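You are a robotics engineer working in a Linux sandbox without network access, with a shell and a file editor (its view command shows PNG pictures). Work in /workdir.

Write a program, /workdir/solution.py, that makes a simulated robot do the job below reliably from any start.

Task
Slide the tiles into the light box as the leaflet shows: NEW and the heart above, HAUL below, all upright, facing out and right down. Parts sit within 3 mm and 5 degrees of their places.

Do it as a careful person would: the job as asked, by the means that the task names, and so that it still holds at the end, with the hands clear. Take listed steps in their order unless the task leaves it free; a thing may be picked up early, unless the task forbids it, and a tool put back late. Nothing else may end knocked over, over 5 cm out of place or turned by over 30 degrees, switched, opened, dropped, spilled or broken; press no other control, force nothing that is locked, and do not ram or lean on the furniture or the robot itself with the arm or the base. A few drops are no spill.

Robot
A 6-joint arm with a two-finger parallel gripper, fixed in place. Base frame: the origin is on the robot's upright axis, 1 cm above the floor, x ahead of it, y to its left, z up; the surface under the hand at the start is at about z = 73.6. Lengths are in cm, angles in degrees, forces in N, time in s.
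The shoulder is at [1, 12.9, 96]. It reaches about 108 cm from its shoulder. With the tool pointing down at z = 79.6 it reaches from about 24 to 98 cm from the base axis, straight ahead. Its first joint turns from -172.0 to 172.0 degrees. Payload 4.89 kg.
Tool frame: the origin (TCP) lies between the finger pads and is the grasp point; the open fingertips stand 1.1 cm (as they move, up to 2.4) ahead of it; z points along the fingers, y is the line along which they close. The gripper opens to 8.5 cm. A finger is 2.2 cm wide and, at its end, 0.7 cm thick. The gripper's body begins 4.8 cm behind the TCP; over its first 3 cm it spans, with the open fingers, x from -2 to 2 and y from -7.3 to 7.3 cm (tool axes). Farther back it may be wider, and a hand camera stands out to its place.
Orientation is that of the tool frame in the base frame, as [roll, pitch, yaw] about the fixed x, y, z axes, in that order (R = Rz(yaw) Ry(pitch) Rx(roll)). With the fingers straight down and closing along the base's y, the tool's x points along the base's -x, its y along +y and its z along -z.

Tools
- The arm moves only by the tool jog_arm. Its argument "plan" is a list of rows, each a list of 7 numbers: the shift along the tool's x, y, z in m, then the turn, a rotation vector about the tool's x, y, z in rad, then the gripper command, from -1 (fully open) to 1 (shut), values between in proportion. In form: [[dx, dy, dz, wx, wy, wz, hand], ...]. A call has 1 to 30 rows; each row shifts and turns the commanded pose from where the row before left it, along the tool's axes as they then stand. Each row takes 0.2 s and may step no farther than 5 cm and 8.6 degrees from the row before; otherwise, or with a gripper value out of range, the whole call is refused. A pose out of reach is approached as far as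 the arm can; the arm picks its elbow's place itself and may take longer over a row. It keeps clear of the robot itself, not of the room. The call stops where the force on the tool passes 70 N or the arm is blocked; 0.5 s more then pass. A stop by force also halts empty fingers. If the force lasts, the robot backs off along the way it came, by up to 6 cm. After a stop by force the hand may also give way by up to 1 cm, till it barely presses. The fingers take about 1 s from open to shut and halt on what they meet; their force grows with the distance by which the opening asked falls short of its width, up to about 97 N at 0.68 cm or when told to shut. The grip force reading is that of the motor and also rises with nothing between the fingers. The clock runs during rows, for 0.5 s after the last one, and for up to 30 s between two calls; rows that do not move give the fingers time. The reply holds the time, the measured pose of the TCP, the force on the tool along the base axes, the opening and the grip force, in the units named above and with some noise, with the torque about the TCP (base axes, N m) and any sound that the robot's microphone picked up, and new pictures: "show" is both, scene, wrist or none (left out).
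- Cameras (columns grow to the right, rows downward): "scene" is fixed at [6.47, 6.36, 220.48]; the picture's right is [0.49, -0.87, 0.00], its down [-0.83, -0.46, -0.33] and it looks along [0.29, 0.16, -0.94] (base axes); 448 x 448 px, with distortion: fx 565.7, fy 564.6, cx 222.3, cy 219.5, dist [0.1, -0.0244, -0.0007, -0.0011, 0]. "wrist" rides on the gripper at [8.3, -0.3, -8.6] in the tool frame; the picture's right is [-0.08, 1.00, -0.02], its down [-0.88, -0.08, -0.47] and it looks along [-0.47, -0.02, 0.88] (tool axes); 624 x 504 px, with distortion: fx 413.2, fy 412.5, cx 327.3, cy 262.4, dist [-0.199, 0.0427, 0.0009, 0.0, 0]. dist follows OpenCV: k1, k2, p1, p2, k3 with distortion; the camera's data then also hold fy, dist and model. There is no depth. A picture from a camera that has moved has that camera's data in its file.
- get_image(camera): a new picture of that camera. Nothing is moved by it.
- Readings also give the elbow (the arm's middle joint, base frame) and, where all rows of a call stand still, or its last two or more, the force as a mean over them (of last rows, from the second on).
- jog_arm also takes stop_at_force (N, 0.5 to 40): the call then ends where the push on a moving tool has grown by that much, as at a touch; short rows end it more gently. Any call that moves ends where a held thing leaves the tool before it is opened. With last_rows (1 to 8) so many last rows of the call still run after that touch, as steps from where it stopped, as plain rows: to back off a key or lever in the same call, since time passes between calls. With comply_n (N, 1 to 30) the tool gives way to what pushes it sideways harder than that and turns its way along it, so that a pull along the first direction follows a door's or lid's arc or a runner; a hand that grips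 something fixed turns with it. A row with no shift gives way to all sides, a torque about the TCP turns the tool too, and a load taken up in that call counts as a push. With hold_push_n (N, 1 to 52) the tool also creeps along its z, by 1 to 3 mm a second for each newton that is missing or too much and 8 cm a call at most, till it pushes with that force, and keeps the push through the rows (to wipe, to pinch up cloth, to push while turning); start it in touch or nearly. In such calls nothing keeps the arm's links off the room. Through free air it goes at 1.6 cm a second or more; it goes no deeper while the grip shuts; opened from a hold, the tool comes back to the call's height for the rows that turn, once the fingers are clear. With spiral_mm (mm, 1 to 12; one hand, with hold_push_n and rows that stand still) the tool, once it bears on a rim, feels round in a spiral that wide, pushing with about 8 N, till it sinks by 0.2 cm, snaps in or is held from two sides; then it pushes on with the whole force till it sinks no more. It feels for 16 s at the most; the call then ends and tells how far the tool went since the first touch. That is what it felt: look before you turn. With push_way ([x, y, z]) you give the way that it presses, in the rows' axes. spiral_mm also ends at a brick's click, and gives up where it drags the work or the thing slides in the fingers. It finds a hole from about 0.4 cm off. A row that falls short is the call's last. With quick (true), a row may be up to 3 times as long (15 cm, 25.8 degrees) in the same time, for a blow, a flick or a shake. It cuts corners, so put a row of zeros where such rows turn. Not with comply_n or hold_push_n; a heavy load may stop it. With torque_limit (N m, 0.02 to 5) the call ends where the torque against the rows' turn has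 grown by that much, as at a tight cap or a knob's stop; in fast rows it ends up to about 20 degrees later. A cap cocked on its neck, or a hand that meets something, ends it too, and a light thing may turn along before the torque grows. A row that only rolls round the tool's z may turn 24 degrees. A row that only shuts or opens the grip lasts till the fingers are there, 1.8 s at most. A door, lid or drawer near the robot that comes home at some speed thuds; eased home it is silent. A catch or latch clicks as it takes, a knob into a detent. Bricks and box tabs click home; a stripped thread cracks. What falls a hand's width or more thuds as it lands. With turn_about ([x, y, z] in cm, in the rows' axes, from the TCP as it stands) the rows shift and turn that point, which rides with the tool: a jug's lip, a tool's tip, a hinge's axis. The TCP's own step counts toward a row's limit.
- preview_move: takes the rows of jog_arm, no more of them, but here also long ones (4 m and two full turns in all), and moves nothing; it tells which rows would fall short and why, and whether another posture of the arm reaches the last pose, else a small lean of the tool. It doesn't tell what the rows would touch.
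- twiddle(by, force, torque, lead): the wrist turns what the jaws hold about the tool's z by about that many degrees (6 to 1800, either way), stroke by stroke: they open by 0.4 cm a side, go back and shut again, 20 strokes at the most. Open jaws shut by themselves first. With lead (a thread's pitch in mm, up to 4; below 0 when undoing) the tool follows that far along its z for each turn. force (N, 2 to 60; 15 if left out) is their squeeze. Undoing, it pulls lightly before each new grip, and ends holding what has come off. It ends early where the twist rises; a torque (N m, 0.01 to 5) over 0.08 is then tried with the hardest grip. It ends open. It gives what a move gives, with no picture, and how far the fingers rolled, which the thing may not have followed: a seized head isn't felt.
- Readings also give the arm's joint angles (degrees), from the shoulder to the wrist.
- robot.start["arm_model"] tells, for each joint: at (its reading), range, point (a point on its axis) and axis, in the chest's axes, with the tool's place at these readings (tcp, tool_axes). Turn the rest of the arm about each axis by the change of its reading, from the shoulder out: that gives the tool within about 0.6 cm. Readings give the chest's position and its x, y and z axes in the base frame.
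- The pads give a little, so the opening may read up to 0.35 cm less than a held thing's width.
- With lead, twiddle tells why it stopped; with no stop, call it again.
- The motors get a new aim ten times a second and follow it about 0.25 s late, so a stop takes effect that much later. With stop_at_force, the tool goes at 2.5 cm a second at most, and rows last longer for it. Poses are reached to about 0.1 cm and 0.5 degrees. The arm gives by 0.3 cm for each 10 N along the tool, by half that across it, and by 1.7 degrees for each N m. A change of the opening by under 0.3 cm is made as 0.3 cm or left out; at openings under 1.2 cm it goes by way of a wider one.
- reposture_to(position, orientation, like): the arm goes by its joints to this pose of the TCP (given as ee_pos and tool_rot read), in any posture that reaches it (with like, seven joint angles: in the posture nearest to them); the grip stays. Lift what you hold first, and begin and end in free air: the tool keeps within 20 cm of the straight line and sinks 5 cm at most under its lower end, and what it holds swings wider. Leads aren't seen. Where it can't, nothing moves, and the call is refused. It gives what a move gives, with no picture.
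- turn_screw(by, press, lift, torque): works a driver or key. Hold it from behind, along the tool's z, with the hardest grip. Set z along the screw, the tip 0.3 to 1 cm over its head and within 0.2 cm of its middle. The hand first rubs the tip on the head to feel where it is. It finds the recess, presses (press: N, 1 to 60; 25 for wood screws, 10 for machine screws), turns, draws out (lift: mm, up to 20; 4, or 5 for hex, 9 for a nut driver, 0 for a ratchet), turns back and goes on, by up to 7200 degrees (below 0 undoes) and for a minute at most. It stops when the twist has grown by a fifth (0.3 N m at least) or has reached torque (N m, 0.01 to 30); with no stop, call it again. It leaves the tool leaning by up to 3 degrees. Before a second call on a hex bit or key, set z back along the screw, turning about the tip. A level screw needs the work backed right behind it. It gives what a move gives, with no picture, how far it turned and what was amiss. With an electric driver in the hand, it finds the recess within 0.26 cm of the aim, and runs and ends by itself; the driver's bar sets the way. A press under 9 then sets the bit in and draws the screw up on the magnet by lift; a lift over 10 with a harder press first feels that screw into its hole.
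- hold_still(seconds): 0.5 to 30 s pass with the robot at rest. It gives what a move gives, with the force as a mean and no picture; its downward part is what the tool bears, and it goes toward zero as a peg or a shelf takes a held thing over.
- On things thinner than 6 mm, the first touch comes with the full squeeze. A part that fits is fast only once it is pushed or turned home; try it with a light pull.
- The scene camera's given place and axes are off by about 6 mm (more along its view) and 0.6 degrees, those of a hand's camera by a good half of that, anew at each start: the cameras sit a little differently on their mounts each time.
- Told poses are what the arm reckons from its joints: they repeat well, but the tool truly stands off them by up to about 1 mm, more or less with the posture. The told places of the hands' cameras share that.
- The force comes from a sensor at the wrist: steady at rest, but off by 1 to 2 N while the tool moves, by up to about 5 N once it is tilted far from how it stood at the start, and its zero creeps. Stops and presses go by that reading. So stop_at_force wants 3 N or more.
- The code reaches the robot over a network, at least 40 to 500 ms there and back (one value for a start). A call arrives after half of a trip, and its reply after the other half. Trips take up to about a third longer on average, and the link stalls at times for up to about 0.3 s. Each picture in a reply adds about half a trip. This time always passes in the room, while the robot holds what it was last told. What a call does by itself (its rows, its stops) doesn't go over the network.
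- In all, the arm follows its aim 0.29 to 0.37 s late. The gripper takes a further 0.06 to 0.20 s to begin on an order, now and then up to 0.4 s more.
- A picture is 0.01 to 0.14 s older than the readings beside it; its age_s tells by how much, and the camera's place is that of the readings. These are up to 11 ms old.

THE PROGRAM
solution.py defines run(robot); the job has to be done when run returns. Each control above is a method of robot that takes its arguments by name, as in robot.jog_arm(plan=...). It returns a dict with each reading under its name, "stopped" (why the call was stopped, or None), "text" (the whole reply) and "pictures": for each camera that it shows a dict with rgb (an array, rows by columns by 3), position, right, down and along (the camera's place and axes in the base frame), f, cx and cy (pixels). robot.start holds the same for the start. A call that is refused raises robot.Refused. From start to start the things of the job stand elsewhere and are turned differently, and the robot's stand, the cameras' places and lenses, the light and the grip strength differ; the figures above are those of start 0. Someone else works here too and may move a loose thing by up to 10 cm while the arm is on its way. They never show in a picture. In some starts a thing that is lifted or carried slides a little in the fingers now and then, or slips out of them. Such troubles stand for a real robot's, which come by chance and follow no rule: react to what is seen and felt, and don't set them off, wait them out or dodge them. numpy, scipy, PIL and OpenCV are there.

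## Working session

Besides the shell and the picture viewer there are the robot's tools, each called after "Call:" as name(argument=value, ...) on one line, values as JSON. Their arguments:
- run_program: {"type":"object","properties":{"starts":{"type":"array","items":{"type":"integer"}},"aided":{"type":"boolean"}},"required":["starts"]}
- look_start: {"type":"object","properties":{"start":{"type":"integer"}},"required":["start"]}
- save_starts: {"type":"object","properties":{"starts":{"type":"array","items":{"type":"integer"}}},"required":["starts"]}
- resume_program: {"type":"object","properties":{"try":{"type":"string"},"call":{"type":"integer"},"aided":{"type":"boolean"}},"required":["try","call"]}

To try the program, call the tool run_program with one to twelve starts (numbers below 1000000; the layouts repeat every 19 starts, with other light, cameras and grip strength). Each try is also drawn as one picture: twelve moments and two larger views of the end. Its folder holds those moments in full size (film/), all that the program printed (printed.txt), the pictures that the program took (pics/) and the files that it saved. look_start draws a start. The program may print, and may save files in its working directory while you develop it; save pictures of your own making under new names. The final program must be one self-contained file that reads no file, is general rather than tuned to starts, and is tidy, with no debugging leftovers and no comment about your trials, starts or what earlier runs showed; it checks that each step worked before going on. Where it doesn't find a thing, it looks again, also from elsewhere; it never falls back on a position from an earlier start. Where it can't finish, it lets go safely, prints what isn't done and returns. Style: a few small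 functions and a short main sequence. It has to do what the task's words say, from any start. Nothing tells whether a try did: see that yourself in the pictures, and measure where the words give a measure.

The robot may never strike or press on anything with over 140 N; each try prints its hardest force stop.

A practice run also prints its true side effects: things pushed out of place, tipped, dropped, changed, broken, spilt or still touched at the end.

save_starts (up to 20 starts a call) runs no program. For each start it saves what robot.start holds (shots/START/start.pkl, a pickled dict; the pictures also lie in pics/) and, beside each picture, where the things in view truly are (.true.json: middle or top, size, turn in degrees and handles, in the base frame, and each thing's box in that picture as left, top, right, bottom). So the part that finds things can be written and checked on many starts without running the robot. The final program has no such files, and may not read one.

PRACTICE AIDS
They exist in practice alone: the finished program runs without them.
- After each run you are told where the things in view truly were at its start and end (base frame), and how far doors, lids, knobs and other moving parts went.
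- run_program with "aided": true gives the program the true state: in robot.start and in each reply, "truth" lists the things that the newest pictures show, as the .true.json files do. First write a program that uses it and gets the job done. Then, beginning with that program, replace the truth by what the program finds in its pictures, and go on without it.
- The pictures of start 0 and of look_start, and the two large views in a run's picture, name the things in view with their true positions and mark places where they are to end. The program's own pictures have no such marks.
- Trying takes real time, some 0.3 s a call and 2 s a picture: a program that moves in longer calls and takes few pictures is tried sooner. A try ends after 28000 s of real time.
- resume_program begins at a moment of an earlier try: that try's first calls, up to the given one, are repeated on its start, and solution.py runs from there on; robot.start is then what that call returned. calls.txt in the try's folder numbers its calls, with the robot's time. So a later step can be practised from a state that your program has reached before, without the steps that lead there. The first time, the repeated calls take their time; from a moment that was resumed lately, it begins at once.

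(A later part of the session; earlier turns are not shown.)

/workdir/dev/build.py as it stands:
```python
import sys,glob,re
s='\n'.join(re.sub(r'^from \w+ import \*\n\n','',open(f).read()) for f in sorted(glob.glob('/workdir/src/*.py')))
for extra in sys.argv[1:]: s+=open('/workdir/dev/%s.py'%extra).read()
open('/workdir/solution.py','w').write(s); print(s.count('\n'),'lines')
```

```bash
cd /workdir && python3 dev/build.py && wc solution.py && sed -n 1,420p solution.py
```

```text
1028 lines
 1028  6711 51732 solution.py
"""Slide the letter tiles into the light box: NEW and the heart above, HAUL below.

Things are found by fitting block models to the edges in wrist pictures. A fallen tile that can't go
straight into its slot is first turned over on the desk. Units: cm, degrees, N.
"""
import copy
from contextlib import suppress
from functools import partial
from itertools import islice, product

import cv2
import numpy as np
from numpy.linalg import inv, norm
from scipy.optimize import least_squares
from scipy.spatial.transform import Rotation


class Failure(Exception):
    """A part of the job can't be done."""


class Setback(Failure):
    """A step didn't work, but may be tried again."""


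# ---------------------------------------------------------------- geometry

def place(x=0, y=0, z=0, yaw=0, pitch=0, roll=0):
    """A 4x4 pose, or a stack of them if the arguments are arrays."""
    values = np.stack(np.broadcast_arrays(x, y, z, roll, pitch, yaw), -1).astype(float)
    pose = np.tile(np.eye(4), values.shape[:-1] + (1, 1))
    pose[..., :3, :3] = Rotation.from_euler('xyz', values[..., 3:], degrees=True).as_matrix()
    pose[..., :3, 3] = values[..., :3]
    return pose


def apply(pose, points):
    return np.asarray(points) @ pose[..., :3, :3].swapaxes(-1, -2) + pose[..., None, :3, 3]


def turn_of(pose):
    return Rotation.from_matrix(pose[..., :3, :3]).as_rotvec()


def grid(*axes):
    return np.stack(np.meshgrid(*axes, indexing='ij'), -1).reshape(-1, len(axes)).astype(float)


def unit(vector):
    return vector / (norm(vector, axis=-1, keepdims=True) + 1e-9)


def bearing(vector):
    return np.degrees(np.arctan2(vector[1], vector[0]))


def wrap(angle):
    return (angle + 180) % 360 - 180


def ramp(value, zero, one):
    return np.clip((value - zero) / (one - zero), 0, 1)


def apart(pose, other):
    """How far a tile's corners lie apart between two poses."""
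    corners = grid((-2.5, 2.5), 0, (-3.6, 3.6))
    return norm(apply(pose, corners) - apply(other, corners), axis=-1).max(-1)


class Body:
    """A rigid thing made of blocks (x0, x1, y0, y1, z0, z1), with points along their edges."""

    def __init__(self, blocks, step):
        self.blocks, self.pose = np.sort(np.reshape(blocks, (-1, 3, 2))), np.eye(4)
        self.letter, self.views = None, []
        points, along = [], []
        for block in self.blocks:
            for axis, (low, high) in enumerate(block):
                ticks = np.linspace(low, high, 2 * int((high - low) / step) + 3)[1::2]
                points.append(grid(*block[:axis], ticks, *block[axis + 1:]))
                along.append(np.tile(np.eye(3)[axis], (len(points[-1]), 1)))
        self.points, self.along = np.concatenate(points), np.concatenate(along)

    def at(self, pose):
        body = copy.copy(self)
        body.pose = pose
        return body

    def distance(self, points):
        if len(points) > 20000:
            return np.concatenate([self.distance(part) for part in np.array_split(points, 8)])
        local = apply(inv(self.pose), points)[:, None]
        beyond = np.maximum(self.blocks[..., 0] - local, local - self.blocks[..., 1])
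        return (norm(np.maximum(beyond, 0), axis=2) + np.minimum(beyond.max(2), 0)).min(1)

    def gap(self, other):
        return min(a.distance(apply(b.pose, b.points)).min() for a, b in ((self, other), (other, self)))

    def hides(self, eye, points, reach=0.995):
        """Whether the body cuts the lines of sight from the eye to the points."""
        local = apply(inv(self.pose), np.vstack([eye, points]))
        cuts = (self.blocks - local[0, :, None]).T[..., None] / (local[1:] - local[0] + 1e-9).T[:, None]
        enter, leave = cuts.min(0).max(0), cuts.max(0).min(0)
        return ((0 < enter) & (enter < np.minimum(leave, reach))).any(0)

    def outline(self, eye):
        """Edge points on the silhouette (own frame) and the way outward at each (base frame)."""
        points = apply(self.pose, self.points)
        side = np.cross(unit(points - eye), self.along @ self.pose[:3, :3].T)
        left, right = (self.hides(eye, points + 0.01 * way * unit(side), 9) for way in (-1, 1))
        keep = (left != right) & (norm(side, axis=1) > 0.2)
        return self.points[keep], (unit(side) * np.where(left, 1, -1)[:, None])[keep]


def rim(xs, ys, zs, inset, count):
    """For points round a rectangle: each point, one a little along the rim and one inside it."""
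    corners = grid(xs, ys, zs)[[0, 1, 3, 2], None]
    sides = np.roll(corners, -1, 0) - corners
    points = corners + sides * np.linspace(0, 1, 2 * count + 1)[1::2, None]
    return np.reshape([points, points + 0.1 * unit(sides), points + inset * unit(np.roll(sides, -1, 0))], (3, -1, 3))


def glyph(stroke, width=4, height=25):
    """A dark letter on white, drawn from a stroke of x, y pairs. All in mm, at 2 pixels a mm."""
    canvas = np.full((76, 80), 255, np.uint8)
    points = np.int32(np.reshape(stroke, (-1, 2)) * (2, -2) + (40, height))
    cv2.polylines(canvas[38 - height:38 + height], [points], False, 0, 2 * width)
    return cv2.GaussianBlur(np.float32(canvas), (0, 0), 2.5)


def fingertip(width):
    """How far the fingertips stand ahead of the TCP at this opening."""
    return np.sqrt(5.715 ** 2 - (width / 2 - 0.5) ** 2) - 3.3


# ---------------------------------------------------------------- the things (x right, y back, z up)

TILE = Body([(-2.5, 2.5, -0.15, 0.15, -3.6, 3.6)], 0.4)
BOX = Body([(-12.55, 12.55, -5.82, 5.7, 0.3, 1.15), (-11.97, 11.97, -3.8, 4.68, 1.15, 7.38),
            (-11.97, 11.97, 1.2, 4.68, 7.38, 14.58), (-12, 12, -4.5, -3.8, 1.15, 2.8), (-12, 12, 0.5, 1.2, 8.8, 10)]
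           + [(x - 0.6, x + 0.6, y, y + 0.7, z, z + 4.5)
              for x in np.arange(-2, 3) * 5.7 for y, z in ((-4.5, 2.8), (0.5, 10))], 0.6)
BOARD_PARTS = ((-57.5, 7.1, -17.5, 17.5), (7.1, 25.9, 7.4, 17.5), (25.9, 57.5, -17.5, 17.5))
BOARD = Body([(*part, -0.01, 0) for part in BOARD_PARTS], 1)
SHEET = Body([(-21, 21, 0, 0.4, 0, 29.7)], 1)
LEAFLET = Body([(-21, 21, 0.45, 18, -0.7, 29.7)], 1)
# From the board's middle: the desk, two walls, the cabinet, the shelf, the board and the racks' rails.
ROOM = Body([(-60, 59, -43, 18, -9, -1.35), (-120, 70, 17.5, 40, -9, 90), (58.7, 80, -70, 18, -9, 90),
             (-120, -59, -47, 18, -9, 22), (-120, 59, -34, 18, 67, 90)] + [(*part, -9, -0.45) for part in BOARD_PARTS]
            + [(x - 11.1, x + 11.1, y + 0.35 * side, y + 1.2 * side, -1, 1.2)
               for x, y in ((-35, -13), (-35, -4.5), (38.5, -6.5), (38.5, 3.5)) for side in (-1, 1)], 200)

TILE_RIM = rim((-2.5, 2.5), 0, (-3.6, 3.6), 0.7, 6)
BOX_RIM = np.hstack([rim((-12, 12), (1.2, 4.7), 14.6, 1.2, 5), rim((-12, 12), (-3.8, 1.2), 7.4, 1.2, 5),
                     rim((-12.6, 12.6), (-5.8, 5.8), 0, 1.2, 5)])
BOARD_RIM = rim((-57.5, 57.5), (-17.5, 17.5), 0, 2.5, 12)
LEAFLET_RIM = rim((-21, 21), 0, (0, 29.7), 0.8, 12)

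GLYPHS = {
    'N': glyph([-8, -13, -8, 13, 8, -13, 8, 13]),
    'E': glyph([9, 10.5, -7, 10.5, -7, 0, 8, 0, -7, 0, -7, -10.5, 9, -10.5]),
    'W': glyph([-14.5, 13, -7.5, -13, 0, 13, 7.5, -13, 14.5, 13]),
    'heart': glyph([-9, 7, 0, -4, 9, 7, 0, 2, -9, 7], 17, 36),
    'H': glyph([-8, -13, -8, 13, -8, 0, 8, 0, 8, 13, 8, -13]),
    'A': glyph([-10, -13, 0, 13, 10, -13, 6, -4, -6, -4]),
    'U': glyph([-8, 13, -8, -5, -5, -10, 0, -11, 5, -10, 8, -5, 8, 13]),
    'L': glyph([-6, 13, -6, -10.5, 8, -10.5]),
    'O': glyph(10.5 * place(yaw=np.arange(0, 361, 20))[:, :2, 0], 4, 28),
    'T': glyph([-9, 10.5, 9, 10.5, 0, 10.5, 0, -13]),
}
# Where each tile sits in the box, in the leaflet's order.
SEATS = {letter: place(5.7 * (column - 1.5), y, z)
         for row, y, z in ((('N', 'E', 'W', 'heart'), 1, 13), (('H', 'A', 'U', 'L'), -4, 5.8))
         for column, letter in enumerate(row)}
SLOT_DEPTH = 5.2
# Where to feel for a slot's mouth (right, back): most widely along the pads, where the jaws don't centre the tile.
FACE_PROBES = grid((0, 0.25, -0.25, 0.5, -0.5), (-0.2, -0.35, -0.05))
EDGE_PROBES = grid(0, (-0.35, -0.2, -0.5, -0.05, -0.65, 0.1, -0.8))
# Where on the desk a tile can be left, from the board's middle, and how: upright, face up, face down, on a side.
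SPOTS = place((17, 30, 17, 42, -30), (-17, -27, -27, -27, -27), -0.9)
STANCES = place(z=(3.6, 0.15, 0.15, 2.5, 2.5), pitch=(0, 0, 0, -90, 90), roll=(0, -90, 90, 0, 0))
ROUNDS, ATTEMPTS = 2, 16  # through all tiles; per tile and round
PLAY = 1.3  # how much wider than a tile the jaws open


# ---------------------------------------------------------------- pictures

class View:
    """A wrist picture. All views share the correction of the camera's mount and its white point."""
    mount, white = np.eye(4), np.full(3, 220.0)

    def __init__(self, picture, hand):
        self.lens, self.hand = picture, hand
        self.rgb = cv2.GaussianBlur(np.float32(picture['rgb']), (0, 0), 0.7)
        self.told = place(*picture['position'])
        self.told[:3, :3] = np.transpose([picture[axis] for axis in ('right', 'down', 'along')])

    @property
    def eye(self):
        return (self.told @ View.mount)[:3, 3]

    def project(self, points):
        k1, k2, p1, p2 = self.lens['dist'][:4]
        local = apply(inv(self.told @ View.mount), np.reshape(points, (-1, 3)))
        x, y = np.clip(local[:, :2] / np.maximum(local[:, 2:], 1e-3), -2, 2).T
        r2 = x * x + y * y
        gain = np.where(r2 < 1.8, 1 + k1 * r2 + k2 * r2 * r2 + 2 * p1 * y + 2 * p2 * x, 2)
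        column = self.lens['f'] * (x * gain + p2 * r2) + self.lens['cx']
        row = self.lens['fy'] * (y * gain + p1 * r2) + self.lens['cy']
        return np.stack([column, row], -1).reshape(np.shape(points)[:-1] + (2,))

    def frames(self, pixels):
        middle = np.array(self.rgb.shape[1::-1]) / 2
        return (abs(pixels[..., 0] - middle[0]) < middle[0] - 5) & (abs(pixels[..., 1] - middle[1]) < middle[1] - 5)

    def hidden(self, points, things):
        return np.any([body.hides(self.eye, points) for body in things], 0)

    def sees(self, points, things):
        return self.frames(self.project(points)) & ~self.hidden(points, self.hand + things)

    def sample(self, pixels):
        return cv2.remap(self.rgb, np.float32(pixels), None, cv2.INTER_LINEAR, borderMode=cv2.BORDER_REPLICATE)

    def lookup(self, image, pixels):
        framed = self.frames(pixels)
        index = np.rint(pixels * framed[..., None]).astype(int)
        return image[index[..., 1], index[..., 0]] * framed

    def colour(self, name):
        """Per pixel: 1 for the named colour, -1 for one that rules it out, 0 for neither."""
        red, green, blue = np.log((cv2.GaussianBlur(self.rgb, (0, 0), 1.2) + 1) / View.white).transpose(2, 0, 1)
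        rosy, woody = ramp(red - green, 0.13, 0.22), ramp(green - blue, 0.11, 0.19)
        light = ramp(green, -1, -0.75)
        off_heart = cv2.dilate(red - green, np.ones((7, 7))) < 0.6
        return {'black': 1 - 2 * light, 'white': light * off_heart * (1 - 2 * np.maximum(rosy, woody)),
                'pink': light * (rosy * (1 - woody) * (red - green < 0.45) - woody)}[name]

    def edges(self, blur):
        """Strength and direction (as a doubled complex angle) of the edges near each pixel."""
        gy, gx = np.gradient(cv2.GaussianBlur(self.rgb, (0, 0), 1), axis=(0, 1))
        field = ((gx + 1j * gy) ** 2).sum(2) / (cv2.dilate((gx * gx + gy * gy).sum(2), np.ones((5, 5))) + 25)
        return cv2.GaussianBlur(np.dstack([field.real, field.imag]), (0, 0), blur) @ (blur, blur * 1j)

    def match(self, body, others, reach):
        """Points of the body's visible outline, the edge pixels found for them, their normals and distances."""
        local, outward = body.outline(self.eye)
        points = apply(body.pose, local)
        seen = self.sees(points + 0.2 * outward, others) & self.sees(points - 0.1 * outward, others)
        pixels = self.project(points)
        along = unit(self.project(points + 0.01 * np.cross(unit(points - self.eye), outward)) - pixels)
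        normal = along[:, ::-1] * (1, -1)
        steps = np.arange(-reach - 1, reach + 1.1, 0.25)
        across = pixels[:, None] + steps[:, None] * normal[:, None]
        profile = np.mean([self.sample(across + shift * along[:, None]) for shift in range(-2, 3)], 0)
        offset, found = edge_step(profile, steps, reach, dark=body.blocks is BOX.blocks)
        edge_pixels = pixels + offset[:, None] * normal
        return local[seen], edge_pixels[seen], (normal * found[:, None])[seen], offset[seen]


def edge_step(profiles, steps, reach, dark):
    """Where each colour profile steps from a dark or white thing to its background, and whether it does."""
    if not dark:  # a white thing differs from its background in hue more surely than in brightness
        profiles = 130 * np.log(profiles + 50)
        profiles += 6 * (profiles - profiles.mean(2, keepdims=True))
    drop, steps = profiles[:, :-8] - profiles[:, 8:], steps[5:-5]
    shade = drop.mean(2, keepdims=True)
    strength = norm(drop - 0.6 * shade * ((shade < 0) != dark), axis=2)
    middle = strength[:, 1:-1]
    least = np.maximum(8, 0.25 * middle.max(1, keepdims=True))
    peaks = (middle >= strength[:, :-2]) & (middle > strength[:, 2:]) & (middle > least)
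    return steps[(peaks * np.sqrt(middle) * np.exp(-(steps / reach) ** 2)).argmax(1)], peaks.any(1)


def fit(body, views, others, give, reaches, calibrate=False):
    """Move the body, by about give per axis, till its outline lies on the edges in the views."""
    start, mount = body.pose, View.mount

    def misfit(change):
        body.pose = start @ place(*change[:6] * give)
        if calibrate:
            View.mount = mount @ place(*change[6:])
        return np.concatenate([0.3 * change] + [((view.project(apply(body.pose, local)) - pixels) * normal).sum(1)
                                                for view, (local, pixels, normal, _) in zip(views, matches)])

    change = np.zeros(12 if calibrate else 6)
    for reach in reaches:
        matches = [view.match(body, others, reach) for view in views]
        change = least_squares(misfit, change, loss='cauchy', f_scale=reach / 4, max_nfev=12).x
        misfit(change)


def hits(body, views, others):
    """For each visible point of the body's outline, whether it lies on an edge."""
    return np.concatenate([abs(view.match(body, others, 7)[3]) < 1.6 for view in views])


def support(body, views, others, unseen=0):
    """The share of the body's visible outline that lies on edges; near unseen if little is visible."""
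    on_edge = hits(body, views, others)
    return (on_edge.sum() + 8 * unseen) / (len(on_edge) + 8)


def search(face, colour, views, others, poses, give, blur, allowed=lambda poses: 1, taken=()):
    """Yield the allowed poses at which a face of this colour shows its rim best, leaving out places that are taken."""
    maps = [(view, view.colour(colour), view.edges(blur)) for view in views]

    def score(poses):
        points = apply(poses, face[:, None])
        normals = poses[:, :3, :3] @ unit(np.cross(*(face[1:, 0] - face[0, 0])))
        upper = points[0, ..., 2] > poses[:, 2:3, 3] - 1.3  # a rack may hide the foot
        total, count = np.zeros(len(poses)), np.ones(len(poses))
        for view, tint, edges in maps:
            facing = ramp(abs((unit(view.eye - poses[:, :3, 3]) * normals).sum(1)), 0.05, 0.4)
            shown = facing * view.frames(view.project(points[0])).mean(1) * ~view.hidden(poses[:, :3, 3], others)
            on, beside, within = view.project(points[:, shown > 0])
            edge = -(view.lookup(edges, on) * (unit(beside - on) @ (1, -1j)) ** 2).real
            inside, clutter = view.lookup(tint, within), 0.3 * abs(view.lookup(edges, within))
            merit = inside * np.where(inside > 0, edge - clutter, 0.7)
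            total[shown > 0] += facing[shown > 0] * merit.mean(1, where=upper[shown > 0])
            count += shown
        return total / count

    scores = np.concatenate([score(part) for part in np.array_split(poses, len(poses) // 500 + 1)])
    poses, scores = poses[scores > 0.05], scores[scores > 0.05] * allowed(poses[scores > 0.05])
    marks, random = apply(poses, face[0, ::5]), np.random.default_rng(0)
    while scores.any():
        alike = norm(marks - marks[scores.argmax()], axis=2).max(1) < 4 * give[0]
        best = poses[alike][np.argsort(-scores[alike])[:8]]
        for shrink in np.geomspace(1, 0.2, 7):
            jitter = random.normal(size=(30 * len(best), 6)) * give * shrink
            tries = np.concatenate([best, best.repeat(30, 0) @ place(*jitter.T)])
            best = tries[np.argsort(-score(tries) * allowed(tries))[:8]]
        yield best[0]
        scores[np.any([alike] + [body.distance(poses[:, :3, 3]) < 1.5 for body in taken], 0)] = 0


def legible(pose, eye):
    """Whether a letter on a face at this pose is big enough to read from the eye."""
    sight = eye - pose[:3, 3]
    return -sight @ pose[:3, 1] > 0.009 * (sight ** 2).sum(-1)


def read(pose, views, others):
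    """Every letter's match with a face at this pose, best first: (score, letter, height error)."""
    face = grid(np.arange(2.3, -2.26, -0.05), -0.15, np.arange(-2.3, 2.26, 0.05))[:, ::-1].reshape(92, 92, 3)
    matches = []
    for view in views:
        if legible(pose, view.eye) and view.sees(apply(pose, grid((-1.2, 0, 1.2), -0.2, (-1.2, 0, 1.2))), others).all():
            patch = view.sample(view.project(apply(pose, face)))[..., 1]
            patch = patch / np.float32(np.percentile(patch, 85, axis=1, keepdims=True) + 1)
            for letter, template in GLYPHS.items():
                _, score, _, (_, row) = cv2.minMaxLoc(cv2.matchTemplate(patch, template, cv2.TM_CCOEFF_NORMED))
                matches.append((score * ramp(patch.std(), 0.05, 0.1), letter, (8 - row) * 0.05))
    return sorted(matches, reverse=True)


# ---------------------------------------------------------------- the arm

class Arm:
    """Moves the hand, and what it holds, round the things that the scene knows."""

    def __init__(self, robot, scene):
        model, chest = robot.start['arm_model'], np.array(robot.start['chest position'])
        joints = [i for i, (low, high) in enumerate(model['range']) if high > low]
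        self.zero, self.limits, self.axes = (np.array(model[key], float)[joints] for key in ('at', 'range', 'axis'))
        self.limits += (10, -10)
        self.limits[1, 0] = -13  # leaning farther back, the upper arm nears the robot's body
        self.pivots, self.home = np.array(model['point'])[joints] + chest, place(*(model['tcp'] + chest))
        self.home[:3, :3] = np.transpose(model['tool_axes'])
        self.robot, self.scene, self.held = robot, scene, None
        self.note(robot.start)
        self.aim, self.opening = self.pose, 8.5
        self.camera = apply(inv(self.pose), [robot.start['pictures']['wrist']['position']])[0]

    def note(self, reply):
        self.pose = place(*reply['ee_pos'], *reply['tool_rot'][::-1])
        self.width, self.load = reply['gripper_width'], -reply['wrist_force'][2]

    def hand(self, width):
        """Fingers, gripper and camera at this opening, in the tool's frame."""
        tip, (x, y, z) = fingertip(width), self.camera
        links = ((1.1, 0.8, 0, 2), (1.2, 1.5, 2, 4), (2, 3.6, 4, 6.5))
        fingers = [(-half, half, side * width / 2, side * (width / 2 + thick), tip - back, tip - front)
                   for side in (-1, 1) for half, thick, front, back in links]
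        return Body(fingers + [(-2.1, 2.1, -7.3, 7.3, -8, tip - 6.5), (-4.2, 4.2, -6, 6, -18, -7),
                               (2, x + 3, y - 3, y + 3, z - 5, z + 1.2)], 1)

    def parts(self):
        return [self.hand(max(self.opening, self.width))] + ([self.held] if self.held else [])

    def chain(self, angles):
        """The tool's pose and each joint's pivot and axis at these joint angles."""
        moved, pivots, axes = np.eye(4), [], []
        for pivot, axis, angle in zip(self.pivots, self.axes, np.radians(angles - self.zero)):
            pivots.append(moved[:3, :3] @ pivot + moved[:3, 3])
            axes.append(moved[:3, :3] @ axis)
            moved[:3, :3] = moved[:3, :3] @ cv2.Rodrigues(axis * angle)[0]
            moved[:3, 3] = pivots[-1] - moved[:3, :3] @ pivot
        return moved @ self.home, np.array(pivots), np.array(axes)

    def solve(self, pose, slack=0):
        """Joint angles for a pose of the tool, and whether they reach it within their limits."""
        swing = bearing(pose[:, 3]) - 10
        angles = np.array([swing, 10, 85, 95, 90, wrap(swing + 90 - bearing(pose[:, 1]))])
        for _ in range(16):
            tool, pivots, axes = self.chain(angles)
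            error = np.r_[(pose - tool)[:3, 3] / 30, cv2.Rodrigues(pose[:3, :3] @ tool[:3, :3].T)[0][:, 0]]
            if abs(error).max() < 1e-3:
                return angles, abs(angles - np.clip(angles, *self.limits.T)).max() <= slack
            rates = np.c_[np.cross(axes, tool[:3, 3] - pivots) / 30, axes]
            change = np.degrees(np.linalg.solve(rates @ rates.T + 1e-4 * np.eye(6), rates @ error))
            angles += change * min(1, 20 / abs(change).max())
            angles[2], angles[5] = max(angles[2], 5), wrap(angles[5])
        return angles, False

    def clears(self, pose, parts, things, margin, slack=0):
        """Whether the tool can take this pose with its parts and the wrist clear of the things."""
        angles, reached = self.solve(pose, slack)
```

```bash
cd /workdir && sed -n 420,730p solution.py
```

```text
        angles, reached = self.solve(pose, slack)
        return reached and all(
            thing.distance(self.chain(angles)[1][2:]).min() > 7
            and all(part.at(pose @ part.pose).gap(thing) > margin for part in parts) for thing in things)

    def line(self, start, goal, step):
        """Poses along a straight line, spinning the way round that the last joint allows."""
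        first, last = self.solve(start)[0], self.solve(goal)[0]
        spin = wrap(bearing(goal[:, 1]) - bearing(start[:, 1]))
        spin += 360 * round((last[0] - last[5] - first[0] + first[5] - spin) / 360)
        lean, shift = turn_of(inv(start) @ place(yaw=-spin) @ goal), (goal - start)[:3, 3]
        count = int(max(norm(shift) / step, (abs(spin) + np.degrees(norm(lean))) / 8)) + 1
        share = np.minimum(np.arange(1, count + 2) / count, 1)
        poses = place(yaw=spin * share) @ start
        poses[:, :3, :3] = poses[:, :3, :3] @ Rotation.from_rotvec(np.outer(share, lean)).as_matrix()
        poses[:, :3, 3] = start[:3, 3] + np.outer(share, shift)
        return poses

    def follow(self, poses, **options):
        """Run through the poses; False if a touch or a limit ends it early."""
        steps = inv(np.concatenate([[self.aim], poses[:-1]])) @ poses
        rows = np.c_[steps[:, :3, 3] / 100, turn_of(steps), np.full(len(steps), 1 - self.opening / 4.25)].round(7)
        for first in range(0, len(rows), 30):
            reply = self.robot.jog_arm(plan=rows[first:first + 30].tolist(), **options)
            self.note(reply)
            short = reply['stopped'] or 'out of reach' in reply['text']
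            self.aim = self.pose if short else poses[first:first + 30][-1]
            if self.held and (self.width < self.opening + 0.1 or 'left the tool' in reply['text']):
                self.scene.sink(self.let_go())
                raise Setback('the tile is not in the fingers')
            if short:
                return False
        return True

    def go(self, goal, step=2, **options):
        return self.follow(self.line(self.aim, goal, step), **options)

    def trim(self):
        """Take out what the measured pose lacks of the aim."""
        goal, self.aim = self.aim, self.pose
        self.go(goal)

    def jaws(self, opening):
        self.opening = opening
        self.go(self.aim)

    def let_go(self):
        """Open the jaws and draw them back. The tile is a loose one again."""
        tile, self.held = self.held.at(self.pose @ self.held.pose), None
        self.scene.tiles.append(tile)
        self.scene.released = tile.pose
        self.jaws(min(self.width + PLAY, 8.5))
        self.go(place(z=2) @ self.aim @ place(z=-6))
        return tile

    def above(self, pose, height=28):
        """A pose at travelling height over this one, nearer in or farther out if it has to be."""
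        rise = max(self.scene.room.pose[2, 3] + height - pose[2, 3], 0)
        raised = [place(*(out * unit(pose[:2, 3])), rise) @ pose for out in (0, -3, 3, -6, 6, -9, 9)]
        return next((high for high in raised if self.solve(high)[1]), raised[0])

    def route(self, goal):
        """A free path to the goal: straight, low, over the top, or by way of the middle of the arm's reach."""
        parts, things = self.parts(), self.scene.things()
        level = max(self.aim[2, 3], goal[2, 3]) - self.scene.room.pose[2, 3]
        low, high = ([self.above(end, height) for end in (self.aim, goal)] for height in (np.clip(level, 16, 28), 28))
        hubs = [place(*(62 * unit(end[:2, 3])), end[2, 3], bearing(end[:, 1]) - 90, 180) for end in high]
        ways = [(1.2, []), (1.2, low), *product((1.2, -0.3), (high, [high[0], *hubs, high[1]]))]
        for room, stops in ways[bool(self.held):]:
            poses = np.concatenate([self.line(a, b, 4) for a, b in zip([self.aim, *stops], [*stops, goal])])
            gone, left = (norm((poses - end)[:, :3, 3], axis=1) for end in (self.aim, goal))
            margins = np.minimum(np.minimum(gone - 2, left) / 4, room)
            if all(self.clears(pose, parts, things, margin, slack=3) for pose, margin in zip(poses[1:], margins[1:])):
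                return poses
        return None

    def travel(self, goal):
        poses = self.route(goal)
        if poses is None or not self.follow(poses):
            raise Setback('the way is not free')

    def picture(self):
        self.go(self.aim)
        hand = [part.at(self.pose @ part.pose) for part in self.parts()]
        return View(self.robot.get_image(camera='wrist')['pictures']['wrist'], hand)

    def viewpoints(self, target, wish):
        """Poses of the tool that aim the camera at the target from near target + wish, best first."""
        azimuth, polar, scale, yaw = grid(range(0, 360, 15), range(2, 60, 6), (0.85, 1, 1.3), range(0, 360, 30)).T
        back = place(yaw=azimuth, pitch=polar)[:, :3, 2]
        eyes, poses = target + back * scale[:, None] * norm(wish), place(yaw=yaw, pitch=180)
        gaze = poses[:, :3, :3] @ unit(np.array([-0.35, 0, 1]))
        lean = np.arccos(np.clip(-(gaze * back).sum(1), -1, 1))
        tilt = Rotation.from_rotvec(unit(np.cross(back, gaze)) * lean[:, None])
        poses[:, :3, :3] = tilt.as_matrix() @ poses[:, :3, :3]
        poses[:, :3, 3] = eyes - poses[:, :3, :3] @ self.camera
        off = norm(eyes - target - wish, axis=1)
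        cost = off + 8 * lean + abs(wrap(yaw + 90 - bearing(self.aim[:, 1]))) / 60
        near = (off < 1.2 * norm(wish)) & (lean < 0.8)
        return poses[near][np.argsort(cost[near])]

    def look(self, target, wish, subject=None, face=None):
        """A list with a picture of the target from about target + wish; empty if there is no such view."""
        poses, others = self.viewpoints(target, wish), self.scene.things(subject)
        if face is None:
            spots = target + grid((-1, 1), (-1, 1), 0.5)
            spots = spots[np.all([thing.distance(spots) > 0.5 for thing in others], 0)]
        else:
            spots = apply(face, grid((-1.5, 1.5), -0.2, (-1.5, 1.5)))
            poses = poses[legible(face, apply(poses, [self.camera])[:, 0])]
        for spot, thing in product(spots, others):
            poses = poses[~thing.hides(spot, apply(poses, [self.camera])[:, 0])]
        self.opening = self.opening if self.held else 8.5
        hand = self.parts()
        for pose in poses:
            if self.clears(pose, hand, self.scene.things(), 2) and (path := self.route(pose)) is not None:
                return [self.picture()] if self.follow(path) else []
        return []


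# ---------------------------------------------------------------- finding things

class Scene:
    """What has been found so far."""

    def __init__(self):
        self.room = self.leaflet = self.box = None
        self.tiles, self.seated, self.misses, self.released = [], [], [], np.eye(4)

    def to_do(self):
        return [letter for letter in SEATS if letter not in self.seated]

    def missing(self):
        """How many tiles, spares included, haven't been found."""
        return len(GLYPHS) - len(self.tiles) - len(self.seated)

    def seat(self, letter):
        return self.box.pose @ SEATS[letter]

    def sink(self, tile):
        """Expect a falling tile on whatever is under it."""
        while tile.pose[2, 3] > self.room.pose[2, 3] + 3.7 and min(tile.gap(self.box), tile.gap(self.leaflet)) > 0:
            tile.pose = place(z=-0.2) @ tile.pose

    def wedged(self, pose):
        """Whether a tile at this pose butts against a rack at both ends."""
        return all(self.room.distance(apply(pose, grid((-2, 0, 2), 0, end))).min() < 0 for end in (-4.2, 4.2))

    def all_tiles(self):
        return self.tiles + [TILE.at(self.seat(letter)) for letter in self.seated]

    def things(self, but=None):
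        return [thing for thing in (self.room, self.leaflet, self.box, *self.all_tiles()) if thing not in (None, but)]


def find_one(name, model, face, colour, views, poses, give, others):
    """The best supported placing of a model, starting from these poses."""
    found = [model.at(pose) for pose in islice(search(face, colour, views, [], poses, give, 7), 12)]
    for body in found:
        fit(body, views, others, give, (14, 9, 5, 3))
    if not found:
        raise Setback(f'the {name} is not in sight')
    return max(found, key=lambda body: support(body, views, others) * hits(body, views, others).sum())


def find_fixtures(scene, views):
    """Find the board, which places the furniture, and the leaflet and the light box."""
    spots = place(*grid(range(35, 90, 2), range(5, 70, 2), 75, range(-75, -10, 4)).T)
    board = find_one('board', BOARD, BOARD_RIM, 'pink', views, spots, (1.5, 1.5, 1, 2, 0, 0), []).pose
    spots = board @ place(*grid(np.arange(-40, 40, 1.5), np.arange(-36, 12, 1.5), 0, range(0, 360, 8)).T)
    box = find_one('light box', BOX, BOX_RIM, 'black', views, spots, (1, 1, 1, 5, 0, 0), [])
    spots = board @ place(*grid(np.arange(-45, 45, 1.5), np.arange(-15, 9, 1.5), 0.6, range(-20, 21, 5), 0, -30).T)
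    leaflet = find_one('leaflet', SHEET, LEAFLET_RIM, 'white', views, spots, (0.7, 0.7, 0.2, 1, 0, 0), [box])
    scene.room, scene.leaflet, scene.box = ROOM.at(board), LEAFLET.at(leaflet.pose), box


def measure(scene, tile, views):
    """Fit a tile to the views, squared up if it stands or lies level. False unless two views show it."""
    free, others = tile.at(tile.pose), scene.things(tile)
    fit(free, views, others, (0.5, 0.5, 0.3, 4, 2, 2), (8, 5, 3))
    up = free.pose[2, :3]
    square = tile.at(free.pose @ place(0, 0, 0, *np.degrees(np.cross(up.round(), up))[::-1]))
    fit(square, views, others, (0.3, 0.3, 0.3, 0, 0, 0), (3, 2))
    for trial in (square, free) if abs(up).max() > np.cos(np.radians(3)) else (free,):
        if support(trial, views, others) > 0.7 and sum(support(trial, [view], others) > 0.6 for view in views) > 1:
            tile.pose = trial.pose
            return True
    return False


def track_tile(scene, tile, view):
    """Refine a tile's pose with a close view. False if that doesn't show it about where it was."""
    others, trial = scene.things(tile), tile.at(tile.pose)
    fit(trial, [view], others, (0.05, 0.05, 0.05, 0, 0, 0), (5, 3))
    return support(trial, [view], others) > 0.45 and measure(scene, tile, tile.views[-3:] + [view])


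def track_box(scene, views):
    """Follow small shifts of the box. False if it isn't about where it was."""
    others, trial = scene.all_tiles(), BOX.at(scene.box.pose)
    fit(trial, views, others, (0.1, 0.1, 0, 0.3, 0, 0), (8, 5, 3))
    if support(trial, views, others, unseen=1) < 0.58:
        return False
    scene.box.pose = trial.pose
    return True


def name_tile(scene, tile, views):
    """Read the tile's letter if these views or its earlier ones show it, and turn its pose to match."""
    tile.views = tile.views + views
    flips = ((place(), 0), (place(yaw=180), 0), (place(pitch=180), 0.06), (place(roll=180), 0.06))
    readings = [(score - handicap, letter, tile.pose @ flip) for flip, handicap in flips
                for score, letter, _ in read(tile.pose @ flip, tile.views, scene.things(tile))[:1]]
    score, letter, pose = max(readings, key=lambda reading: reading[0], default=(0, None, None))
    if score > 0.8:
        tile.letter, tile.pose = letter, pose


def has_room(scene, poses):
    """Per pose, whether a tile can be there: resting on something, in nothing, no drawing and no window of the box."""
    points = apply(poses, grid((0, -2.5, 2.5), 0, (0, -3.6, 3.6)))
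    room, leaflet, box, *tiles = (thing.distance(points.reshape(-1, 3)).reshape(-1, 9) for thing in scene.things())
    foot = points[..., 2].min(1) - scene.room.pose[2, 3]
    resting = (foot < 2.1) | (box.min(1) < 1)
    clear = [gaps.min(1) > -0.5 for gaps in (room, leaflet, box)] + [gaps[:, 0] > 0.05 for gaps in tiles]
    drawing, window = (leaflet[:, 0] < 0.7) & (foot > 0.4), (box.min(1) < -0.1) & (box.max(1) < 1.2)
    return np.all([resting, *clear, ~drawing, ~window], 0)


def white_poses(scene, views, points, turns):
    """Poses in these turns, near the desk or the box, at those free points that look white in the views."""
    things = scene.things()
    for thing in things:
        points = points[thing.distance(points) > (0 if thing in (scene.room, scene.box) else 0.6)]
    votes = [view.lookup(cv2.dilate(view.colour('white'), np.ones((9, 9))), view.project(points))
             * view.sees(points, things) for view in views]
    points = points[(np.sum(votes, 0) > 1.5) & (np.sum(np.less(votes, -0.5), 0) <= len(views) // 6)]
    poses = np.reshape([place(*point) @ turns for point in points], (-1, 4, 4))
    foot = poses[:, 2, 3] - abs(poses[:, 2, :3]) @ (2.5, 0.15, 3.6) - scene.room.pose[2, 3]
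    return poses[(-1.4 < foot) & ((foot < 2) | (scene.box.distance(poses[:, :3, 3] - (0, 0, 2)) < 2.8))]


def confirm(scene, tile, views):
    """Measure and read what may be a new tile. Near the leaflet's drawings and the box's windows it must be plain."""
    if not (measure(scene, tile, views) and has_room(scene, tile.pose[None])[0]) \
            or any(norm((tile.pose - other.pose)[:, 3]) < 1.5 for other in scene.all_tiles()):
        return False
    top, moved = scene.released[:3, 2], unit((tile.pose - scene.released)[:3, 3] * (1, 1, 0))
    if tile.pose[:3, 2] @ (top + top[2] * moved) < 0:  # a fallen tile's upper end points away from where it stood
        tile.pose = tile.pose @ place(pitch=180)
    name_tile(scene, tile, views)
    on_leaflet, on_box = (thing.distance(tile.pose[None, :3, 3])[0] < 1 for thing in (scene.leaflet, scene.box))
    return not (on_leaflet or on_box and not tile.letter) or support(tile, views, scene.things()) > 0.82


def find_tiles(scene, views, points, turns):
    """Add the tiles that the views show with their upper part at one of the points, in about one of the turns."""
    found = []
    poses = search(TILE_RIM, 'white', views, scene.things(), white_poses(scene, views, points, turns),
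                   (0.5, 0.5, 0.3, 7, 3, 3), 3, partial(has_room, scene), found)
    for tile in map(TILE.at, islice(poses, scene.missing() + 22)):
        if confirm(scene, tile, views):
            scene.tiles.append(tile)
            found.append(tile)
        if not scene.missing():
            break


def find_fallen(scene, views, spot):
    """Find tiles that lie, lean or stand in any way round a spot, on the desk or on the box."""
    ticks = np.arange(-14, 14.1, 0.8)
    points = grid(spot[0] + ticks, spot[1] + ticks, scene.room.pose[2, 3] + np.arange(-0.7, 21, 0.85))
    leans = np.concatenate([grid(range(0, 180, 15), 0, range(0, 180, 30)), grid(range(0, 180, 15), 90, 0),
                            grid(range(0, 360, 15), (18, 38, 58, 76), (0, 90))])
    turns = place(yaw=leans[:, 0], roll=leans[:, 1]) @ place(z=-1.7, pitch=leans[:, 2])
    low = (points[:, 2] < scene.room.pose[2, 3] + 8) | (scene.box.distance(points) < 7)
    find_tiles(scene, views, points[low], turns)


def look_round(arm, scene, spot, subject):
    """Look at a spot till the subject is measured. Failing that, forget tiles that are gone and find new ones."""
    views = []
    for wish in ((9, -13, 21), (-9, -13, 21), (0, -20, 28), (0, 4, 32)):
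        views += arm.look(spot, scene.room.pose[:3, :3] @ wish, subject)
        if subject and len(views) > 1 and measure(scene, subject, views):
            return name_tile(scene, subject, views)
    for tile in list(scene.tiles):
        face = apply(tile.pose, TILE_RIM[2])
        in_view = sum(view.sees(face, scene.things(tile)).mean() > 0.55 for view in views) > 2
        if tile is subject or in_view and not measure(scene, tile, views):
            scene.tiles.remove(tile)
    if views and scene.missing():
        find_fallen(scene, views, spot)


def sweep(arm, scene, radius):
    """Pictures from an arc over the desk. They also set the white point."""
    views, move = [], arm.travel if scene.room else partial(arm.go, step=4)
    for pose in place(6, 0, 109, (13, 31, 49, 67, 85)) @ place(radius, pitch=162):
        move(pose)
        views.append(arm.picture())
    pixels = np.concatenate([view.rgb[::4, ::4].reshape(-1, 3) for view in views])
    View.white = np.median(pixels[pixels.min(1) >= np.percentile(pixels.min(1), 94)], 0)
    return views


def survey(arm, scene):
    """Look along the desk and round the box, find the fixtures and calibrate the camera on the box."""
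    for radius in (51, 54, 52):
        views = sweep(arm, scene, radius)
        try:
```

```bash
cd /workdir && sed -n 730,1030p solution.py
```

```text
        try:
            find_fixtures(scene, views)
        except Setback:
            continue
        box, others = scene.box, scene.all_tiles()
        close = [view for wish in ((0, -16, 24), (15, -6, 23), (0, 0, 27), (-15, -6, 23))
                 for view in arm.look(box.pose[:3, 3] + (0, 0, 9), box.pose[:3, :3] @ wish, box)]
        fit(box, views + close, others, (1, 1, 1, 3, 1, 1), (24, 16, 10, 6, 3, 2), calibrate=True)
        if len(close) > 2 and all(support(box, [view], others) > 0.55 for view in close):
            find_fixtures(scene, views + close)
            scene.box = box
            return views + close
        View.mount = np.eye(4)
    raise Setback('the light box could not be found and measured')


def find_racked(arm, scene, views):
    """Look at the racks and find the tiles that stand."""
    board = scene.room.pose
    for spot in apply(board, ((44, -3, 4), (30, -3, 4), (-31, -3, 4), (-41, -10, 4))):
        views += arm.look(spot, board[:3, :3] @ (0, -20, 28))
    points = apply(board, grid(np.arange(-58, 58, 0.7), np.arange(-40, 17, 0.7), 6.2))
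    find_tiles(scene, views, points, place(z=-2.6, yaw=range(0, 180, 15)))


# ---------------------------------------------------------------- the job

def choose(arm, scene, letter):
    """The tile with this letter, reading unread tiles from their other side; else an unread one that is no spare."""
    def letters():
        return [tile.letter for tile in scene.tiles]

    for tile in scene.tiles:
        for face in (tile.pose, tile.pose @ place(yaw=180)):
            if tile.letter or letter in letters():
                break
            if all(score > 0.4 for score, _, _ in read(face, tile.views, scene.things(tile))[:1]):
                views = arm.look(face[:3, 3], (0, 0, 17) - 14 * face[:3, 1], tile, face)
                for other in scene.tiles:
                    name_tile(scene, other, views)
    spares_known = set(GLYPHS) <= {*SEATS, *letters()}
    unread = [tile for tile in scene.tiles if not tile.letter and (spares_known or tile.pose[2, 2] < 0.9)]
    unread.sort(key=lambda tile: tile.pose[2, 2])
    return next(iter([tile for tile in scene.tiles if tile.letter == letter] + unread), None)


def locate(arm, scene, letter):
    """The tile to take for this letter, freshly measured. Searches the desk from the hand outward if need be."""
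    spots = list(apply(scene.room.pose, grid(range(-45, 46, 18), (-5, -28), 2)))
    for _ in range(2 * len(spots)):
        tile = choose(arm, scene, letter)
        if not (tile or spots):
            break
        spots.sort(key=lambda spot: norm(spot - arm.aim[:3, 3]))
        look_round(arm, scene, tile.pose[:3, 3] if tile else spots.pop(0), tile)
        if tile in scene.tiles and tile.letter in (letter, None):
            return tile
    raise Failure('the tile is not in sight')


def grips():
    """Ways to hold a tile, by its faces or by its edges, best first: (width, pose of the tool in the tile's frame)."""
    for lean, side, yaw in grid((0, 12, 20, 28, 38, 45, 90, 135), (1, -1), (0, 180))[2:]:
        tip = place(pitch=side * lean)[:3, 2] * (1, 0, 2.4 if lean else 1.6)
        yield 0.3, place(*tip, 0, side * lean) @ place(0, 0, fingertip(0.3), yaw, 180)
    leans = (45, 55, 90, 78, 102, 65, 115, 135)
    for width, turn, end in ((5, 0, 2), (7.2, 90, 1.2)):
        for twist, lean, side, along, yaw in grid((0, 16, -16), leans, (1, -1), (end, 0, -end), (-90, 90)):
            depth = 0.5 + width / 2 * abs(np.sin(np.radians(twist))) - 1.1 * abs(np.cos(np.radians(lean)))
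            tip = place(pitch=turn) @ place(yaw=twist) @ place(0, side * depth, along, roll=side * lean)
            yield width, tip @ place(0, 0, fingertip(width), side * yaw, 180)


def slot_depth(arm, scene, tile, width, tool):
    """How deep the hand can guide a tile so held into its slot; 0 if it can't."""
    square, hand = abs(tool[:3, 1]).max() > 0.99 and tool[2, 2] < -0.55, [arm.hand(width + PLAY)]
    for depth in (4.8, 2, 1.6, 1.2) if square else ():
        pose = scene.seat(tile.letter) @ place(z=SLOT_DEPTH - depth) @ tool
        if arm.clears(pose, hand, scene.things(tile), 0.2) and arm.solve(arm.above(pose))[1]:
            return depth
    return 0


def rests(arm, scene, stance, width, tool):
    """Yield the poses on free spots in which a tile so held can be left."""
    hand = [arm.hand(width + PLAY)]
    for spot, yaw in product(SPOTS, (180, 0, 150, 330, 210, 30, 120, 300, 240, 60, 90, 270)):
        rest = scene.room.pose @ spot @ place(yaw=yaw) @ stance
        if (rest @ tool)[2, 2] < -0.55 and all(TILE.at(rest).gap(thing) > 5 for thing in scene.things(scene.room)) \
                and all(arm.clears(rest @ tool @ place(z=-back), hand, scene.things(), -0.1) for back in (0, 7)):
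            yield rest


def plan_grip(arm, scene, tile, letter):
    """A grip that leads to the letter's slot, else one that leads to a good stance on the desk, else None."""
    def usable(grip):
        grasp, hand = tile.pose @ grip[1], [arm.hand(grip[0] + PLAY)]
        return grasp[2, 2] < -0.55 and all(apart(grasp, miss) > 0.8 for miss in scene.misses) and all(
            arm.clears(pose, hand, scene.things(tile), 0) for pose in (grasp, grasp @ place(z=-7), place(z=3) @ grasp))

    options = []
    for grip in filter(usable, grips()):
        if tile.letter == letter and slot_depth(arm, scene, tile, *grip):
            return grip
        options.append(grip)
    level = [(width, tool) for width, tool in options if width < 1 or abs(tile.pose @ tool)[2, 1] < 0.15]
    return next((grip for choice, stance in product((level, options), STANCES)
                 for grip in choice for _ in rests(arm, scene, stance, *grip)), None)


def lift(arm):
    """Raise the held tile by stages. If it pulls back, leave it where it was."""
    low = arm.aim
    for rise in (0.5, 1, 1.6, 3):
        arm.go(place(z=rise) @ low, 1)
        if arm.load > 8:
            arm.go(low, 0.2)
            arm.let_go()
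            raise Setback('the tile is stuck')


def pick(arm, scene, tile, width, tool):
    """Lift the tile with this grip. A grip that misses isn't planned again."""
    scene.misses.append(tile.pose @ tool)
    arm.jaws(width + PLAY)
    arm.travel(tile.pose @ tool @ place(z=-7))
    if not track_tile(scene, tile, arm.picture()):
        raise Setback('the tile is not where it was')
    grasp = tile.pose @ tool
    arm.go(grasp @ place(z=-3.5))
    arm.trim()
    arm.go(grasp, 0.3, stop_at_force=5)
    if apart(arm.aim, grasp) > 0.9:
        arm.go(grasp @ place(z=-7))
        raise Setback('the fingers met something')
    arm.jaws(width - 0.3)
    scene.tiles.remove(tile)
    arm.held = TILE.at(place(*(inv(arm.pose) @ grasp)[:3, 3] * (1, 0, 1)) @ inv(tool))
    arm.held.letter = tile.letter
    lift(arm)
    scene.misses.clear()


def put_down(arm, scene):
    """Leave the held tile on a free spot, as nearly upright as the grip allows."""
    tool = inv(arm.held.pose)
    for stance in STANCES:
        for rest in rests(arm, scene, stance, arm.width, tool):
            if (path := arm.route(place(z=2) @ rest @ tool)) is not None and arm.follow(path):
                arm.trim()
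                arm.go(place(z=-3) @ arm.aim, 0.05, stop_at_force=3.5)
                arm.let_go()
                return
    raise Setback('there is no room to put the tile down')


def touches(arm, scene, tile):
    """Poses in which the shut fingertips bear on the tile's face or on one of its edges."""
    spots = np.concatenate([grid(0, 0, (0, 2, -2)), grid((1.3, -1.3), 0, 0),
                            grid(0, 0, (3.6, -3.6)), grid((2.5, -2.5), 0, 0)])
    poses = [place(*point, way, lean) @ place(0, 0, fingertip(0) + 0.7, yaw - way, 180)
             for point in apply(tile.pose, spots)
             for lean, way, yaw in grid((0, 20, 40), range(0, 360, 45), range(0, 360, 45)) if lean or not way]
    hand = [arm.hand(0)]
    return [pose for pose in poses if arm.clears(pose, hand, scene.things(tile), 0.3)
            and arm.clears(place(z=2) @ pose, hand, scene.things(), 0.3)
            and all(apart(pose, miss) > 2 for miss in scene.misses)]


def plan_drag(arm, scene, tile):
    """A touch on the tile, and a free shift that gives the tile more room."""
    def slides(shift):
        return all(tile.at(place(*share * shift) @ tile.pose).gap(thing) > min(tile.gap(thing), 0) - 0.1
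                   for share in (0.12, 0.3, 0.65, 1) for thing in things)

    def crowding(shift):
        above = tile.pose[None, :3, 3] + shift + (0, 0, 5)
        room = min(thing.distance(above)[0] + 2 * (thing in scene.tiles) for thing in things[1:])
        tried = any(norm((above[0] - miss[:3, 3])[:2]) < 4 for miss in scene.misses)
        return (0.3 * norm(above - (scene.room.pose @ SPOTS[0])[:3, 3]) - min(room, 10)
                + 4 * tried + 10 * scene.wedged(place(*shift) @ tile.pose))

    things, hand = scene.things(tile), [arm.hand(0)]
    ways = (scene.room.pose @ place(yaw=range(0, 360, 15)))[:, :3, 0]
    shifts = sorted(filter(slides, [*3 * ways, *6 * ways]), key=crowding)
    for shift, touch in product(shifts, touches(arm, scene, tile)):
        if arm.clears(place(*shift) @ touch, hand, things, 0.3):
            return touch, place(*shift)
    scene.tiles.remove(tile)  # so that it is sought afresh
    raise Setback('the tile is out of reach')


def drag(arm, scene, touch, shift):
    """Press lightly on a tile that no grip fits and draw it along."""
    scene.misses.append(touch)
    arm.jaws(0)
    arm.travel(place(z=2) @ touch)
    arm.go(place(z=-2) @ touch, 0.1, stop_at_force=4)
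    arm.go(shift @ arm.aim, 0.22, hold_push_n=7, push_way=(-touch[2, :3]).tolist(), stop_at_force=15)
    arm.aim = arm.pose
    arm.go(place(z=2) @ shift @ touch @ place(z=-4))


def insert(arm, scene, letter, deepest):
    """Feel the held tile into its slot, lower it as far as the hand can go and let it slide home."""
    def at(depth, right=0, back=-0.2):
        return scene.seat(letter) @ place(right, back, SLOT_DEPTH - depth) @ inv(arm.held.pose)

    arm.travel(arm.above(at(-3)))
    depths = np.arange(-2, deepest + 0.1, 0.2)
    for right, back in EDGE_PROBES if arm.width > 1 else FACE_PROBES:
        if not track_box(scene, [arm.picture()]):
            break
        arm.go(at(-2.2, right, back))
        arm.trim()
        arm.follow(at(depths, right, back + 0.15 * ramp(depths, 0.6, 1.4)), stop_at_force=9)
        if arm.pose[2, 3] < at(min(deepest - 0.3, 1.5))[2, 3] and track_box(scene, [arm.picture()]):
            return arm.let_go()
        arm.go(at(-2.2, right, back))
    arm.go(arm.above(arm.aim))
    raise Setback('the slot is not where it was')


def unseated(arm, scene, letters):
    """Those of the letters that don't show upright in their windows, at the height of a tile that is right down."""
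    def shows(letter):
        readings = read(scene.seat(letter), views, [])
        return any(score > 0.75 and shown == letter and rise < 0.21 for score, shown, rise in readings[:1])

    for wish in ((0, -21, 19), (9, -19, 19), (-9, -19, 19)):
        views = arm.look(scene.box.pose[:3, 3] + (0, 0, 9), scene.box.pose[:3, :3] @ wish, scene.box) if letters else []
        if views and not track_box(scene, views):
            survey(arm, scene)
        letters = [letter for letter in letters if not shows(letter)]
    return letters


def attempt(arm, scene, letter):
    """Bring a tile one step nearer to its seat. Gives the tile once it is in its slot."""
    if arm.held:
        before = scene.seat(letter)
        survey(arm, scene)
        if apart(before, scene.seat(letter)) < 0.4:  # the box hasn't moved, so the grip is at fault
            return put_down(arm, scene)
    else:
        tile = locate(arm, scene, letter)
        if apart(tile.pose, scene.seat(letter)) < 0.5:
            return tile
        if scene.wedged(tile.pose) or not (grip := plan_grip(arm, scene, tile, letter)):
            return drag(arm, scene, *plan_drag(arm, scene, tile))
        pick(arm, scene, tile, *grip)
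    depth = arm.held.letter == letter and slot_depth(arm, scene, arm.held, arm.width, inv(arm.held.pose))
    return insert(arm, scene, letter, depth) if depth else put_down(arm, scene)


def fit_tile(arm, scene, letter):
    """Work on one tile till it shows in its window, or leave it for later."""
    for _ in range(ATTEMPTS):
        try:
            if (tile := attempt(arm, scene, letter)) and not unseated(arm, scene, [letter]):
                scene.tiles.remove(tile)
                scene.seated.append(letter)
                return
        except Setback as reason:
            print(f'{letter}: {reason}; trying again.')
        except Failure as reason:
            print(f'{letter}: {reason}.')
            return


def fill_box(arm, scene):
    """Fit the remaining tiles in the leaflet's order, then check all windows."""
    for letter in scene.to_do():
        fit_tile(arm, scene, letter)
    for letter in unseated(arm, scene, scene.seated):
        scene.seated.remove(letter)


def withdraw(arm, scene):
    """Put down what the hand holds and raise it."""
    with suppress(Failure, arm.robot.Refused):
        if arm.held:
            put_down(arm, scene)
        if scene.room:
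            arm.travel(arm.above(arm.aim))


def run(robot):
    scene = Scene()
    arm = Arm(robot, scene)
    try:
        find_racked(arm, scene, survey(arm, scene))
        for _ in range(ROUNDS):
            if scene.to_do():
                fill_box(arm, scene)
    except (Failure, robot.Refused) as reason:
        print(f'Stopped: {reason}.')
    withdraw(arm, scene)
    print('Not seated: ' + ', '.join(scene.to_do()) if scene.to_do() else 'All tiles are seated.')
```

```bash
cd /workdir && ls runs | tail -5; for d in $(ls -d runs/027*/* 2>/dev/null || ls -d runs/*027*); do echo $d; done | head -30
```

```text
027_start3048
027_start3069
027_start3072
027_start3073
027_start3079
runs/027_start3006/calls.txt
runs/027_start3006/film
runs/027_start3006/film.png
runs/027_start3006/log.pkl
runs/027_start3006/pics
runs/027_start3006/printed.txt
runs/027_start3006/solution.py
runs/027_start3006/trace.txt
runs/027_start3009/calls.txt
runs/027_start3009/film
runs/027_start3009/film.png
runs/027_start3009/log.pkl
runs/027_start3009/pics
runs/027_start3009/printed.txt
runs/027_start3009/solution.py
runs/027_start3009/trace.txt
runs/027_start3025/calls.txt
runs/027_start3025/film
runs/027_start3025/film.png
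runs/027_start3025/log.pkl
runs/027_start3025/pics
runs/027_start3025/printed.txt
runs/027_start3025/solution.py
runs/027_start3025/trace.txt
runs/027_start3030/calls.txt
runs/027_start3030/film
runs/027_start3030/film.png
runs/027_start3030/log.pkl
runs/027_start3030/pics
runs/027_start3030/printed.txt
```

```bash
cd /workdir && for d in runs/027_*; do echo == $d; grep -E "SETBACK|INJECT|plan_drag" $d/trace.txt | cut -c1-160; done
```

```text
== runs/027_start3006
 374.0  168 INJECT box unseated
== runs/027_start3009
== runs/027_start3025
 300.2  128 SETBACK the tile is not in the fingers
 392.8  167 SETBACK the tile is not in the fingers
 740.8  345 SETBACK the tile is not in the fingers
 931.5  441 SETBACK the tile is not in the fingers
1180.0  546 SETBACK the tile is not in the fingers
1308.3  598 SETBACK the tile is not where it was
== runs/027_start3030
 645.9  311 INJECT box unseated
== runs/027_start3046
 182.5   65 SETBACK the tile is not in the fingers
 368.1  151 INJECT box unseated
== runs/027_start3048
 561.0  266 SETBACK the tile is not in the fingers
== runs/027_start3069
 306.7  134 SETBACK the tile is not in the fingers
 680.9  335 SETBACK the tile is not in the fingers
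== runs/027_start3072
== runs/027_start3073
== runs/027_start3079
```

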